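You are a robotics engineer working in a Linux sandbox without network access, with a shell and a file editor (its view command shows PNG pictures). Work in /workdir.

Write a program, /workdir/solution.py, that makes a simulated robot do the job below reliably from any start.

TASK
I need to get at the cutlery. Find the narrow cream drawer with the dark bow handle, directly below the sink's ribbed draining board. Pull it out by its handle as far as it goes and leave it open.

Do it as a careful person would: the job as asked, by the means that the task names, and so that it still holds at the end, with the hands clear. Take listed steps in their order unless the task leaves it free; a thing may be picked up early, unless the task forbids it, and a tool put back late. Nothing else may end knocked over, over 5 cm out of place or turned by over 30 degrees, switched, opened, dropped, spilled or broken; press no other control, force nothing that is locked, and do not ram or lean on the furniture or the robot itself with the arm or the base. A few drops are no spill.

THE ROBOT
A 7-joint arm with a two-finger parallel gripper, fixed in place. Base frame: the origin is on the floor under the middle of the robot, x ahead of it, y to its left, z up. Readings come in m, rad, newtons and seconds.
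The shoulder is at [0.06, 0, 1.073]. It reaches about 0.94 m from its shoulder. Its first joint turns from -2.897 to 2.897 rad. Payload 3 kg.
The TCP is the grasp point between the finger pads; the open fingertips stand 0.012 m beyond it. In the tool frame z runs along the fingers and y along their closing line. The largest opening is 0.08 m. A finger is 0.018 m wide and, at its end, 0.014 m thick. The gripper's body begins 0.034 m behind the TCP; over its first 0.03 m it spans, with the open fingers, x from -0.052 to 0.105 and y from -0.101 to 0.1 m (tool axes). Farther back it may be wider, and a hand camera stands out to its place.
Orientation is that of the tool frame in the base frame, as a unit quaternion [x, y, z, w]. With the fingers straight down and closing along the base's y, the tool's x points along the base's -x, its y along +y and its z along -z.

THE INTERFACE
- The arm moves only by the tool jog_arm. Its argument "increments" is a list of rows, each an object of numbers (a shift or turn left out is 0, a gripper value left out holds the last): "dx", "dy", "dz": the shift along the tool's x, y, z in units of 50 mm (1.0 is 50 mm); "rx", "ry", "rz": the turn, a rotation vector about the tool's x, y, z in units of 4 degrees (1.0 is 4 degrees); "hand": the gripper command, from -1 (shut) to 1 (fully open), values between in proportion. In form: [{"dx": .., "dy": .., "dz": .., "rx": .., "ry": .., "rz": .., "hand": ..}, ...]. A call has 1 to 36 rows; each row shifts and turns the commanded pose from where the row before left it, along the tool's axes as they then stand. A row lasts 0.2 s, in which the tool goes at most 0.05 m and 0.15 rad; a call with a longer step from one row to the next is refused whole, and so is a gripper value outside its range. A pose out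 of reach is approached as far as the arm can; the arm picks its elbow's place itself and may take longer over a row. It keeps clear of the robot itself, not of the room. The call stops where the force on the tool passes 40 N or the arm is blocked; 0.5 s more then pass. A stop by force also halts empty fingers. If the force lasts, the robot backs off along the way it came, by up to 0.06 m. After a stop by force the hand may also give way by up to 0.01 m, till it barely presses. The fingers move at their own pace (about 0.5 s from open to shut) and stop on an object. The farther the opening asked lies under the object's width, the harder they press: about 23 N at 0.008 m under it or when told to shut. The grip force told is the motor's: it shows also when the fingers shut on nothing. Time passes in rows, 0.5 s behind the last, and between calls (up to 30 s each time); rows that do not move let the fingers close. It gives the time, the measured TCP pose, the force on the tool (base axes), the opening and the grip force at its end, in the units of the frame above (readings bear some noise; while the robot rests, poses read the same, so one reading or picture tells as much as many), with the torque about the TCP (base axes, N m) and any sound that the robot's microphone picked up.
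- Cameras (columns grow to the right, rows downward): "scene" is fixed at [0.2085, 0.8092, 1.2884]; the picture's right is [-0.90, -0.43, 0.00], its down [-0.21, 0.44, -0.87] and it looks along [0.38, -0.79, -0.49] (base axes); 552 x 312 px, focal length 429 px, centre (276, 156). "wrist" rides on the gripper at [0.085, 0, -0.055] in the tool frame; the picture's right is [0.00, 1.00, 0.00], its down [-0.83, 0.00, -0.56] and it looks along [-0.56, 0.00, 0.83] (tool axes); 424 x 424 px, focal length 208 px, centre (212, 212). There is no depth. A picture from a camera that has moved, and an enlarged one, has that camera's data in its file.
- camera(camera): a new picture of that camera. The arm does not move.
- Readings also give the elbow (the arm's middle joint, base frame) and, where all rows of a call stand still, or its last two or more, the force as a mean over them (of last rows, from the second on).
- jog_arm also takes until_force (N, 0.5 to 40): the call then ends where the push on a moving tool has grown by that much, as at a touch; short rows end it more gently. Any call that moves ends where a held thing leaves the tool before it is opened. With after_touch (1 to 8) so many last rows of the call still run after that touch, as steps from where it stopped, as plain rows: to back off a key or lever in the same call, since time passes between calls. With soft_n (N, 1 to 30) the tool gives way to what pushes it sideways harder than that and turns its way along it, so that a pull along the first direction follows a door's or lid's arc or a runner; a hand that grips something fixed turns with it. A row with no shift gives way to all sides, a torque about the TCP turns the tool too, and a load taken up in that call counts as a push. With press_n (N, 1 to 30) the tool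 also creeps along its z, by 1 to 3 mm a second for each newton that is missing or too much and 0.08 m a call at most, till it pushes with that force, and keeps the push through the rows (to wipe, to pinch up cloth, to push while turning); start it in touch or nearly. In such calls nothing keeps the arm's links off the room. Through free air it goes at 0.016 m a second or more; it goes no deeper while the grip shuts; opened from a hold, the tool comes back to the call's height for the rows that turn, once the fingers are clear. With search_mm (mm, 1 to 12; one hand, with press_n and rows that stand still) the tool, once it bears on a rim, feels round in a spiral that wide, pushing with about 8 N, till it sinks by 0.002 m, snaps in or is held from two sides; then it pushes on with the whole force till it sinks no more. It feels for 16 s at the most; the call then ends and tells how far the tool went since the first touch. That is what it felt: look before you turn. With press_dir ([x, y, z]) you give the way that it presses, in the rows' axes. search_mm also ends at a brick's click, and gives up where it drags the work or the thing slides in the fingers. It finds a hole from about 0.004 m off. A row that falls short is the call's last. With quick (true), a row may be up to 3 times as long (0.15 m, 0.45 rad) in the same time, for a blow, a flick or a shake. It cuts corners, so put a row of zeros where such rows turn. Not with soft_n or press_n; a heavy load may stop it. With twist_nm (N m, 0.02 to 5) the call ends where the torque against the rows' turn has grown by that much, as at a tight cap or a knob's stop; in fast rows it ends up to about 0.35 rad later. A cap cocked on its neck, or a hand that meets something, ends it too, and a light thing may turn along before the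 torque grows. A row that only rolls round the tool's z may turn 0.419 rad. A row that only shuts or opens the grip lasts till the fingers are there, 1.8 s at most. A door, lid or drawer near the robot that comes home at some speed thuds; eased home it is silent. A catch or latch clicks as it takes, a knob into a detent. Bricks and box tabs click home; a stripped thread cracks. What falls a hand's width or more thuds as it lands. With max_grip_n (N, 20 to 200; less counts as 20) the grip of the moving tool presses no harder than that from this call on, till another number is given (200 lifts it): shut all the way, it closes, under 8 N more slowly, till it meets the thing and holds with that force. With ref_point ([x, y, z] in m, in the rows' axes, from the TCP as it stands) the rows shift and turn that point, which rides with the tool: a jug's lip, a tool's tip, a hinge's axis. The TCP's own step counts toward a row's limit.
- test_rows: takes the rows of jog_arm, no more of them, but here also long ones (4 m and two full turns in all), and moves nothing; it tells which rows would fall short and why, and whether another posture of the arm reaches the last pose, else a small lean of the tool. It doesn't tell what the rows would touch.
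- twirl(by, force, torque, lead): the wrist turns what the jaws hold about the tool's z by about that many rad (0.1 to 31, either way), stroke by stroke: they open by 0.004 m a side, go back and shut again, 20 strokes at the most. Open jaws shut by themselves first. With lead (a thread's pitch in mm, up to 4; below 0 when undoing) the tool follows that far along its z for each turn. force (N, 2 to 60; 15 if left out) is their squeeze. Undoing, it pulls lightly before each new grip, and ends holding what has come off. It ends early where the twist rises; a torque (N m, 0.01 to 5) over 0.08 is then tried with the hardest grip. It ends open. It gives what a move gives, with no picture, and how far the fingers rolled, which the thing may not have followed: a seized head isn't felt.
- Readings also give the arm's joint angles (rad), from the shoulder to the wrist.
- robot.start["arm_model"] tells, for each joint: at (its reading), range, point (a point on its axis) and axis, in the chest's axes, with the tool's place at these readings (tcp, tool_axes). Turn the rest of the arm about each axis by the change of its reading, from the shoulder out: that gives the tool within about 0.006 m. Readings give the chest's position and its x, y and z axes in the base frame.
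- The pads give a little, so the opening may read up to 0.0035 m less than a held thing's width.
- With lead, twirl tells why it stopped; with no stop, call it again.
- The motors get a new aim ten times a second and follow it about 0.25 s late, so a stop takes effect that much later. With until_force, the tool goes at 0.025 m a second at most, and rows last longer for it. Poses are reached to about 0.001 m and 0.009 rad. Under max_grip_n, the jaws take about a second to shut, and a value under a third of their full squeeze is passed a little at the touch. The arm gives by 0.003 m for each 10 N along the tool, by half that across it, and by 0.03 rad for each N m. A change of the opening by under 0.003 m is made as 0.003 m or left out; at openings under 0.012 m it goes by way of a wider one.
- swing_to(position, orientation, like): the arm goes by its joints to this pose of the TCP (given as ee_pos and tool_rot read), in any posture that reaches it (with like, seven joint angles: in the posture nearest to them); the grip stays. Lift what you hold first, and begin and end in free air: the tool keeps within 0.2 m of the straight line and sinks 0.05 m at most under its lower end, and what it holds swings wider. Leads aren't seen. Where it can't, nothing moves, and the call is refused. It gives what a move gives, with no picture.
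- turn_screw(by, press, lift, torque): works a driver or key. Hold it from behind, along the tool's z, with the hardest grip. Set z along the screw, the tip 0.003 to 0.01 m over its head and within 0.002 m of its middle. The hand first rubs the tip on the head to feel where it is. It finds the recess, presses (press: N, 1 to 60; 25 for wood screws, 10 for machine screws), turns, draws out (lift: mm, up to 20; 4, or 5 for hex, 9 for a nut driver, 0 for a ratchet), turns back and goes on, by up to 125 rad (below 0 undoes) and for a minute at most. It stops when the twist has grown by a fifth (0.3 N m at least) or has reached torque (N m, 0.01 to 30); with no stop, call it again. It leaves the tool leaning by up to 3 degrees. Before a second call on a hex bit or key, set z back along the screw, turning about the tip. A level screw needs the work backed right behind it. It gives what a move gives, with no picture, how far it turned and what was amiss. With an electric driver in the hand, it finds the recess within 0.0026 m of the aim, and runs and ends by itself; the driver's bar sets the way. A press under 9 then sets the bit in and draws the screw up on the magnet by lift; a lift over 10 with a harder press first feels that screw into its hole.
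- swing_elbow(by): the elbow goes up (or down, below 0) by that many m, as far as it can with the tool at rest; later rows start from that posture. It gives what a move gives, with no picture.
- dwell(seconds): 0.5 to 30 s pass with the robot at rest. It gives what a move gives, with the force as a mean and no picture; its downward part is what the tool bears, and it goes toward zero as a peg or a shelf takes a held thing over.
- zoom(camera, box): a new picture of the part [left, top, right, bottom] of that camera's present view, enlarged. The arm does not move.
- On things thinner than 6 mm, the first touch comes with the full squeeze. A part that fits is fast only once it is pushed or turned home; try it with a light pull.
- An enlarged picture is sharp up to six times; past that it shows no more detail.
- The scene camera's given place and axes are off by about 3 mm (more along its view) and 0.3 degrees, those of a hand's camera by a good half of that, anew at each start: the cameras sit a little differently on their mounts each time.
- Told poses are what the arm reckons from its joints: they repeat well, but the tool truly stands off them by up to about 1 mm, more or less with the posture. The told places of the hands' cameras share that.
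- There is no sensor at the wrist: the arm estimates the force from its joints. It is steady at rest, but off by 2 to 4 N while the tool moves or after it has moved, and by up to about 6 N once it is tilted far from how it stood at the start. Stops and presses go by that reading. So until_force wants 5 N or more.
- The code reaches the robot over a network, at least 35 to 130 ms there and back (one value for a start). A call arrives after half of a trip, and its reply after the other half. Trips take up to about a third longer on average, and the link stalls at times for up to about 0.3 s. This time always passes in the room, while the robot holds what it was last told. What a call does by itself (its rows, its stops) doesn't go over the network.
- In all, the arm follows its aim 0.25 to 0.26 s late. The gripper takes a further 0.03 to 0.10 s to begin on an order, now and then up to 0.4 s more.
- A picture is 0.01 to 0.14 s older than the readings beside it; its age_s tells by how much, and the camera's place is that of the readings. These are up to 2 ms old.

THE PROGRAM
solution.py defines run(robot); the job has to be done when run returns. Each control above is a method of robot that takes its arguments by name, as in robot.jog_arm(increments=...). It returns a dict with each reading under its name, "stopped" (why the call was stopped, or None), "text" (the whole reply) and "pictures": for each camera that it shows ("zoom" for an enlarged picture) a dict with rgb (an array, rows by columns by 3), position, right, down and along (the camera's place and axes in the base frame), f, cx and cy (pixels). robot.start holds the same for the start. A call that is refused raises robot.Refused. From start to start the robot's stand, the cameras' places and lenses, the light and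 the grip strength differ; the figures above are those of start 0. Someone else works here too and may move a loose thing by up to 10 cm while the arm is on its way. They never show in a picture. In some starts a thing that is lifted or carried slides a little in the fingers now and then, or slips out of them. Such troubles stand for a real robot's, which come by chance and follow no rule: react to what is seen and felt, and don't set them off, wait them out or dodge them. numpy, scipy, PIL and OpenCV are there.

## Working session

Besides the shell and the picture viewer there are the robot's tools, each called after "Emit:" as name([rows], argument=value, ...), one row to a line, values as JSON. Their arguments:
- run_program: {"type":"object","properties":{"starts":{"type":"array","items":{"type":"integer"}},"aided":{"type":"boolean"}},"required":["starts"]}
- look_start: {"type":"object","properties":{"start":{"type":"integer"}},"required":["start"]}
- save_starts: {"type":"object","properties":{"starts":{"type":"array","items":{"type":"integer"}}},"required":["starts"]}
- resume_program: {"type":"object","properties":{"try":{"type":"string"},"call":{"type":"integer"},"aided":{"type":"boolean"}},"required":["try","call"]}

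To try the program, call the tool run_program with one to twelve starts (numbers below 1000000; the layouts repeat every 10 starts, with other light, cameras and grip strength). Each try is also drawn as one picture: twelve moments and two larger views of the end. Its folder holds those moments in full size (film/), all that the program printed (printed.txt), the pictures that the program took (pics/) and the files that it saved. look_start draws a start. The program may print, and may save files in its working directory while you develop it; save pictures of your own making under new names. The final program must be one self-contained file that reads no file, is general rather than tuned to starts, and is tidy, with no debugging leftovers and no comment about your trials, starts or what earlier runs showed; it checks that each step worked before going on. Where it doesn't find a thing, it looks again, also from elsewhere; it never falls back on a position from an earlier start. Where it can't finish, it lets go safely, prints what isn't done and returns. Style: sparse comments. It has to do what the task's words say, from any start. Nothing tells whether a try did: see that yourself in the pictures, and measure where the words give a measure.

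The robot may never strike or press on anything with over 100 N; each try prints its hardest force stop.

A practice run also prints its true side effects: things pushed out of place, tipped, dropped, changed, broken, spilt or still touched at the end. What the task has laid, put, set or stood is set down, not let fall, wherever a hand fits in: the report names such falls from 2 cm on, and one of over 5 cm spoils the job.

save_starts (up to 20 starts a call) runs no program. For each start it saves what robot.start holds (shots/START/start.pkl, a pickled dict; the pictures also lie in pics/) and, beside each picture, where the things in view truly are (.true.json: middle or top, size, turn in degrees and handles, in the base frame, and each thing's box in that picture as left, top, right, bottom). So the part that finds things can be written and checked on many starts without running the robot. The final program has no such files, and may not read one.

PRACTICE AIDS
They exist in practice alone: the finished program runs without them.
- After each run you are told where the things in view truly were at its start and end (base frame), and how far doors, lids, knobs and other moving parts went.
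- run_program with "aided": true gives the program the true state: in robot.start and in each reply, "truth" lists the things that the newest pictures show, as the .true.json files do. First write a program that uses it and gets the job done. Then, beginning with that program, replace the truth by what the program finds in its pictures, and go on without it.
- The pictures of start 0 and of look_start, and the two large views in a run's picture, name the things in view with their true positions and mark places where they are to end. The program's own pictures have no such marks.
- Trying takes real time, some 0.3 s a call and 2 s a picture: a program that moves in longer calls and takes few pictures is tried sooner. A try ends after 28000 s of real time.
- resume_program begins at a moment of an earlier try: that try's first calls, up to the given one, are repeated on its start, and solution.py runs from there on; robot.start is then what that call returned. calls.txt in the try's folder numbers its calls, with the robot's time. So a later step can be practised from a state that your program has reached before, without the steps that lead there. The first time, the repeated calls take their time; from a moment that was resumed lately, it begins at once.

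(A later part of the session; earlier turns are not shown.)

Emit:
run_program(starts=[40510,51621,62732,73843,84954,95065,106176,217287,328398,439409,550513,661628], aided=false)

```text
start 40510: the program ran to its end; ended at 52 s after 29 calls; force stops 0; side effects: none; picture: runs/012_start40510/film.png
truly, at the start (base frame, m): cutlery drawer middle [0.864, 0.443, 0.737], slid to 0.0 (shut 0.0, open 0.38); tip-out tray middle [0.321, 0.747, 0.753], turned to -0.0 degrees (shut 0.0, open 40.0)
truly, at the end (base frame, m): cutlery drawer middle [0.596, 0.174, 0.737], slid to 0.38 (shut 0.0, open 0.38); teaspoon middle [0.608, 0.099, 0.713], turned 45.0 degrees; spoon middle [0.572, 0.135, 0.715], turned 45.0 degrees; spoon middle [0.538, 0.169, 0.715], turned 45.0 degrees; teaspoon middle [0.633, 0.074, 0.713], turned 45.0 degrees; spoon middle [0.504, 0.203, 0.715], turned 45.0 degrees; spoon middle [0.47, 0.237, 0.715], turned 45.0 degrees
truly, parts that move: cutlery drawer slides from 0 (shut) to 380 (open) mm: 0 at the start, 0 to 380 on the way, 380 at the end; tip-out tray turns from 0 (shut) to 40 (open) degrees: -0 at the start, -0 to -0 on the way, -0 at the end; narrow cupboard door turns from 0 (shut) to 105 (open) degrees: 0 at the start, 0 to 0 on the way, 0 at the end; right sink door turns from 0 (shut) to 105 (open) degrees: 89 at the start, 89 to 89 on the way, 89 at the end
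The cutlery drawer stands open at its stop, 0.380 m out.

start 51621: the program ran to its end; ended at 50 s after 28 calls; force stops 0; side effects: none; picture: runs/012_start51621/film.png
truly, at the start (base frame, m): cutlery drawer middle [0.935, 0.513, 0.737], slid to 0.0 (shut 0.0, open 0.38)
truly, at the end (base frame, m): cutlery drawer middle [0.666, 0.245, 0.737], slid to 0.3799 (shut 0.0, open 0.38); teaspoon middle [0.679, 0.17, 0.713], turned 45.0 degrees; spoon middle [0.643, 0.206, 0.715], turned 45.0 degrees; spoon middle [0.609, 0.24, 0.715], turned 45.0 degrees; spoon middle [0.575, 0.274, 0.715], turned 45.0 degrees; teaspoon middle [0.704, 0.145, 0.713], turned 45.0 degrees; spoon middle [0.541, 0.308, 0.715], turned 45.0 degrees
truly, parts that move: cutlery drawer slides from 0 (shut) to 380 (open) mm: 0 at the start, 0 to 380 on the way, 379.9 at the end; narrow cupboard door turns from 0 (shut) to 105 (open) degrees: 0 at the start, 0 to 0 on the way, 0 at the end; right sink door turns from 0 (shut) to 105 (open) degrees: 89 at the start, 89 to 89 on the way, 89 at the end
The cutlery drawer stands open at its stop, 0.380 m out.

start 62732: the program ran to its end; ended at 49 s after 28 calls; force stops 0; side effects: none; picture: runs/012_start62732/film.png
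truly, at the start (base frame, m): cutlery drawer middle [0.864, 0.513, 0.737], slid to 0.0 (shut 0.0, open 0.38)
truly, at the end (base frame, m): cutlery drawer middle [0.596, 0.245, 0.737], slid to 0.3799 (shut 0.0, open 0.38); teaspoon middle [0.608, 0.17, 0.713], turned 45.0 degrees; spoon middle [0.572, 0.206, 0.715], turned 45.0 degrees; spoon middle [0.538, 0.24, 0.715], turned 45.0 degrees; teaspoon middle [0.634, 0.145, 0.713], turned 45.0 degrees; spoon middle [0.504, 0.274, 0.715], turned 45.0 degrees; spoon middle [0.47, 0.308, 0.715], turned 45.0 degrees
truly, parts that move: cutlery drawer slides from 0 (shut) to 380 (open) mm: 0 at the start, 0 to 380 on the way, 379.9 at the end; narrow cupboard door turns from 0 (shut) to 105 (open) degrees: 0 at the start, 0 to 0 on the way, 0 at the end; right sink door turns from 0 (shut) to 105 (open) degrees: 89 at the start, 89 to 89 on the way, 89 at the end
The cutlery drawer stands open at its stop, 0.380 m out.

start 73843: the program ran to its end; ended at 49 s after 28 calls; force stops 0; side effects: none; picture: runs/012_start73843/film.png
truly, at the start (base frame, m): cutlery drawer middle [0.864, 0.443, 0.737], slid to 0.0 (shut 0.0, open 0.38)
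truly, at the end (base frame, m): cutlery drawer middle [0.596, 0.174, 0.737], slid to 0.38 (shut 0.0, open 0.38); teaspoon middle [0.608, 0.099, 0.713], turned 45.0 degrees; spoon middle [0.572, 0.135, 0.715], turned 45.0 degrees; spoon middle [0.538, 0.169, 0.715], turned 45.0 degrees; spoon middle [0.504, 0.203, 0.715], turned 45.0 degrees; teaspoon middle [0.634, 0.074, 0.713], turned 45.0 degrees; spoon middle [0.47, 0.237, 0.715], turned 45.0 degrees
truly, parts that move: cutlery drawer slides from 0 (shut) to 380 (open) mm: 0 at the start, 0 to 380 on the way, 380 at the end; narrow cupboard door turns from 0 (shut) to 105 (open) degrees: 0 at the start, 0 to 0 on the way, 0 at the end; right sink door turns from 0 (shut) to 105 (open) degrees: 89 at the start, 89 to 89 on the way, 89 at the end
The cutlery drawer stands open at its stop, 0.380 m out.

start 84954: the program ran to its end; ended at 49 s after 28 calls; force stops 0; side effects: none; picture: runs/012_start84954/film.png
truly, at the start (base frame, m): cutlery drawer middle [0.935, 0.513, 0.737], slid to 0.0 (shut 0.0, open 0.38)
truly, at the end (base frame, m): cutlery drawer middle [0.666, 0.244, 0.737], slid to 0.3799 (shut 0.0, open 0.38); teaspoon middle [0.679, 0.17, 0.713], turned 45.0 degrees; spoon middle [0.643, 0.206, 0.715], turned 45.0 degrees; spoon middle [0.609, 0.24, 0.715], turned 45.0 degrees; teaspoon middle [0.704, 0.144, 0.713], turned 45.0 degrees; spoon middle [0.575, 0.274, 0.715], turned 45.0 degrees; spoon middle [0.541, 0.308, 0.715], turned 45.0 degrees
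truly, parts that move: cutlery drawer slides from 0 (shut) to 380 (open) mm: 0 at the start, 0 to 380 on the way, 379.9 at the end; narrow cupboard door turns from 0 (shut) to 105 (open) degrees: 0 at the start, 0 to 0 on the way, 0 at the end; right sink door turns from 0 (shut) to 105 (open) degrees: 89 at the start, 89 to 89 on the way, 89 at the end
The cutlery drawer stands open at its stop, 0.379 m out.

start 95065: the program ran to its end; ended at 54 s after 29 calls; force stops 0; side effects: none; picture: runs/012_start95065/film.png
truly, at the start (base frame, m): cutlery drawer middle [0.864, 0.513, 0.737], slid to 0.0 (shut 0.0, open 0.38); tip-out tray middle [0.321, 0.817, 0.753], turned to -0.0 degrees (shut 0.0, open 40.0)
truly, at the end (base frame, m): cutlery drawer middle [0.596, 0.245, 0.737], slid to 0.38 (shut 0.0, open 0.38); teaspoon middle [0.608, 0.17, 0.713], turned 45.0 degrees; spoon middle [0.572, 0.206, 0.715], turned 45.0 degrees; spoon middle [0.538, 0.24, 0.715], turned 45.0 degrees; teaspoon middle [0.633, 0.144, 0.713], turned 45.0 degrees; spoon middle [0.504, 0.274, 0.715], turned 45.0 degrees; spoon middle [0.47, 0.308, 0.715], turned 45.0 degrees
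truly, parts that move: cutlery drawer slides from 0 (shut) to 380 (open) mm: 0 at the start, 0 to 380 on the way, 380 at the end; tip-out tray turns from 0 (shut) to 40 (open) degrees: -0 at the start, -0 to -0 on the way, -0 at the end; narrow cupboard door turns from 0 (shut) to 105 (open) degrees: 0 at the start, 0 to 0 on the way, 0 at the end; right sink door turns from 0 (shut) to 105 (open) degrees: 89 at the start, 89 to 89 on the way, 89 at the end
The cutlery drawer stands open at its stop, 0.378 m out.

start 106176: the program ran to its end; ended at 51 s after 29 calls; force stops 0; side effects: none; picture: runs/012_start106176/film.png
truly, at the start (base frame, m): cutlery drawer middle [0.864, 0.442, 0.737], slid to 0.0 (shut 0.0, open 0.38); tip-out tray middle [0.322, 0.747, 0.753], turned to -0.0 degrees (shut 0.0, open 40.0)
truly, at the end (base frame, m): cutlery drawer middle [0.596, 0.174, 0.737], slid to 0.3799 (shut 0.0, open 0.38); teaspoon middle [0.608, 0.099, 0.713], turned 45.0 degrees; spoon middle [0.572, 0.135, 0.715], turned 45.0 degrees; spoon middle [0.538, 0.169, 0.715], turned 45.0 degrees; teaspoon middle [0.634, 0.074, 0.713], turned 45.0 degrees; spoon middle [0.504, 0.203, 0.715], turned 45.0 degrees; teaspoon middle [0.659, 0.048, 0.713], turned 45.0 degrees; spoon middle [0.47, 0.237, 0.715], turned 45.0 degrees
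truly, parts that move: cutlery drawer slides from 0 (shut) to 380 (open) mm: 0 at the start, 0 to 380 on the way, 379.9 at the end; tip-out tray turns from 0 (shut) to 40 (open) degrees: -0 at the start, -0 to -0 on the way, -0 at the end; narrow cupboard door turns from 0 (shut) to 105 (open) degrees: 0 at the start, 0 to 0 on the way, 0 at the end; right sink door turns from 0 (shut) to 105 (open) degrees: 89 at the start, 89 to 89 on the way, 89 at the end
The cutlery drawer stands open at its stop, 0.380 m out.

start 217287: the program ran to its end; ended at 50 s after 28 calls; force stops 0; side effects: none; picture: runs/012_start217287/film.png
truly, at the start (base frame, m): cutlery drawer middle [0.935, 0.513, 0.737], slid to 0.0 (shut 0.0, open 0.38)
truly, at the end (base frame, m): cutlery drawer middle [0.666, 0.244, 0.737], slid to 0.3799 (shut 0.0, open 0.38); teaspoon middle [0.679, 0.17, 0.713], turned 45.0 degrees; spoon middle [0.643, 0.206, 0.715], turned 45.0 degrees; spoon middle [0.609, 0.24, 0.715], turned 45.0 degrees; teaspoon middle [0.704, 0.144, 0.713], turned 45.0 degrees; spoon middle [0.575, 0.274, 0.715], turned 45.0 degrees; teaspoon middle [0.73, 0.119, 0.713], turned 45.0 degrees
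truly, parts that move: cutlery drawer slides from 0 (shut) to 380 (open) mm: 0 at the start, 0 to 380 on the way, 379.9 at the end; narrow cupboard door turns from 0 (shut) to 105 (open) degrees: 0 at the start, 0 to 0 on the way, 0 at the end; right sink door turns from 0 (shut) to 105 (open) degrees: 89 at the start, 89 to 89 on the way, 89 at the end
The cutlery drawer stands open at its stop, 0.378 m out.

start 328398: the program ran to its end; ended at 53 s after 29 calls; force stops 0; side effects: none; picture: runs/012_start328398/film.png
truly, at the start (base frame, m): cutlery drawer middle [0.864, 0.513, 0.737], slid to 0.0 (shut 0.0, open 0.38)
truly, at the end (base frame, m): cutlery drawer middle [0.596, 0.245, 0.737], slid to 0.38 (shut 0.0, open 0.38); teaspoon middle [0.608, 0.17, 0.713], turned 45.0 degrees; spoon middle [0.572, 0.206, 0.715], turned 45.0 degrees; spoon middle [0.538, 0.24, 0.715], turned 45.0 degrees; teaspoon middle [0.633, 0.144, 0.713], turned 45.0 degrees; spoon middle [0.504, 0.274, 0.715], turned 45.0 degrees; spoon middle [0.47, 0.308, 0.715], turned 45.0 degrees
truly, parts that move: cutlery drawer slides from 0 (shut) to 380 (open) mm: 0 at the start, 0 to 380 on the way, 380 at the end; narrow cupboard door turns from 0 (shut) to 105 (open) degrees: 0 at the start, 0 to 0 on the way, 0 at the end; right sink door turns from 0 (shut) to 105 (open) degrees: 89 at the start, 89 to 89 on the way, 89 at the end
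The cutlery drawer stands open at its stop, 0.381 m out.

start 439409: the program ran to its end; ended at 50 s after 28 calls; force stops 0; side effects: none; picture: runs/012_start439409/film.png
truly, at the start (base frame, m): cutlery drawer middle [0.935, 0.513, 0.737], slid to 0.0 (shut 0.0, open 0.38)
truly, at the end (base frame, m): cutlery drawer middle [0.666, 0.244, 0.737], slid to 0.3799 (shut 0.0, open 0.38); spoon middle [0.643, 0.206, 0.715], turned 45.0 degrees; teaspoon middle [0.679, 0.17, 0.713], turned 45.0 degrees; spoon middle [0.609, 0.24, 0.715], turned 45.0 degrees; spoon middle [0.575, 0.274, 0.715], turned 45.0 degrees; teaspoon middle [0.704, 0.144, 0.713], turned 45.0 degrees; teaspoon middle [0.73, 0.119, 0.713], turned 45.0 degrees
truly, parts that move: cutlery drawer slides from 0 (shut) to 380 (open) mm: 0 at the start, 0 to 380 on the way, 379.9 at the end; narrow cupboard door turns from 0 (shut) to 105 (open) degrees: 0 at the start, 0 to 0 on the way, 0 at the end; right sink door turns from 0 (shut) to 105 (open) degrees: 89 at the start, 89 to 89 on the way, 89 at the end
The cutlery drawer stands open at its stop, 0.381 m out.

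start 550513: the program ran to its end; ended at 48 s after 26 calls; force stops 0; side effects: none; picture: runs/012_start550513/film.png
truly, at the start (base frame, m): cutlery drawer middle [0.864, 0.442, 0.737], slid to 0.0 (shut 0.0, open 0.38)
truly, at the end (base frame, m): cutlery drawer middle [0.596, 0.174, 0.737], slid to 0.38 (shut 0.0, open 0.38); teaspoon middle [0.608, 0.099, 0.713], turned 45.0 degrees; spoon middle [0.572, 0.135, 0.715], turned 45.0 degrees; spoon middle [0.538, 0.169, 0.715], turned 45.0 degrees; spoon middle [0.504, 0.203, 0.715], turned 45.0 degrees; teaspoon middle [0.634, 0.073, 0.713], turned 45.0 degrees; spoon middle [0.47, 0.237, 0.715], turned 45.0 degrees
truly, parts that move: cutlery drawer slides from 0 (shut) to 380 (open) mm: 0 at the start, 0 to 380 on the way, 380 at the end; narrow cupboard door turns from 0 (shut) to 105 (open) degrees: 0 at the start, 0 to 0 on the way, 0 at the end; right sink door turns from 0 (shut) to 105 (open) degrees: 89 at the start, 89 to 89 on the way, 89 at the end
The cutlery drawer stands open at its stop, 0.380 m out.

start 661628: the program ran to its end; ended at 55 s after 29 calls; force stops 0; side effects: none; picture: runs/012_start661628/film.png
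truly, at the start (base frame, m): cutlery drawer middle [0.864, 0.513, 0.737], slid to 0.0 (shut 0.0, open 0.38)
truly, at the end (base frame, m): cutlery drawer middle [0.596, 0.245, 0.737], slid to 0.3799 (shut 0.0, open 0.38); teaspoon middle [0.608, 0.17, 0.713], turned 45.0 degrees; spoon middle [0.572, 0.206, 0.715], turned 45.0 degrees; spoon middle [0.538, 0.24, 0.715], turned 45.0 degrees; teaspoon middle [0.634, 0.145, 0.713], turned 45.0 degrees; spoon middle [0.504, 0.274, 0.715], turned 45.0 degrees; spoon middle [0.47, 0.308, 0.715], turned 45.0 degrees
truly, parts that move: cutlery drawer slides from 0 (shut) to 380 (open) mm: 0 at the start, 0 to 380 on the way, 379.9 at the end; narrow cupboard door turns from 0 (shut) to 105 (open) degrees: 0 at the start, 0 to 0 on the way, 0 at the end; right sink door turns from 0 (shut) to 105 (open) degrees: 89 at the start, 89 to 89 on the way, 89 at the end
The cutlery drawer stands open at its stop, 0.380 m out.
```

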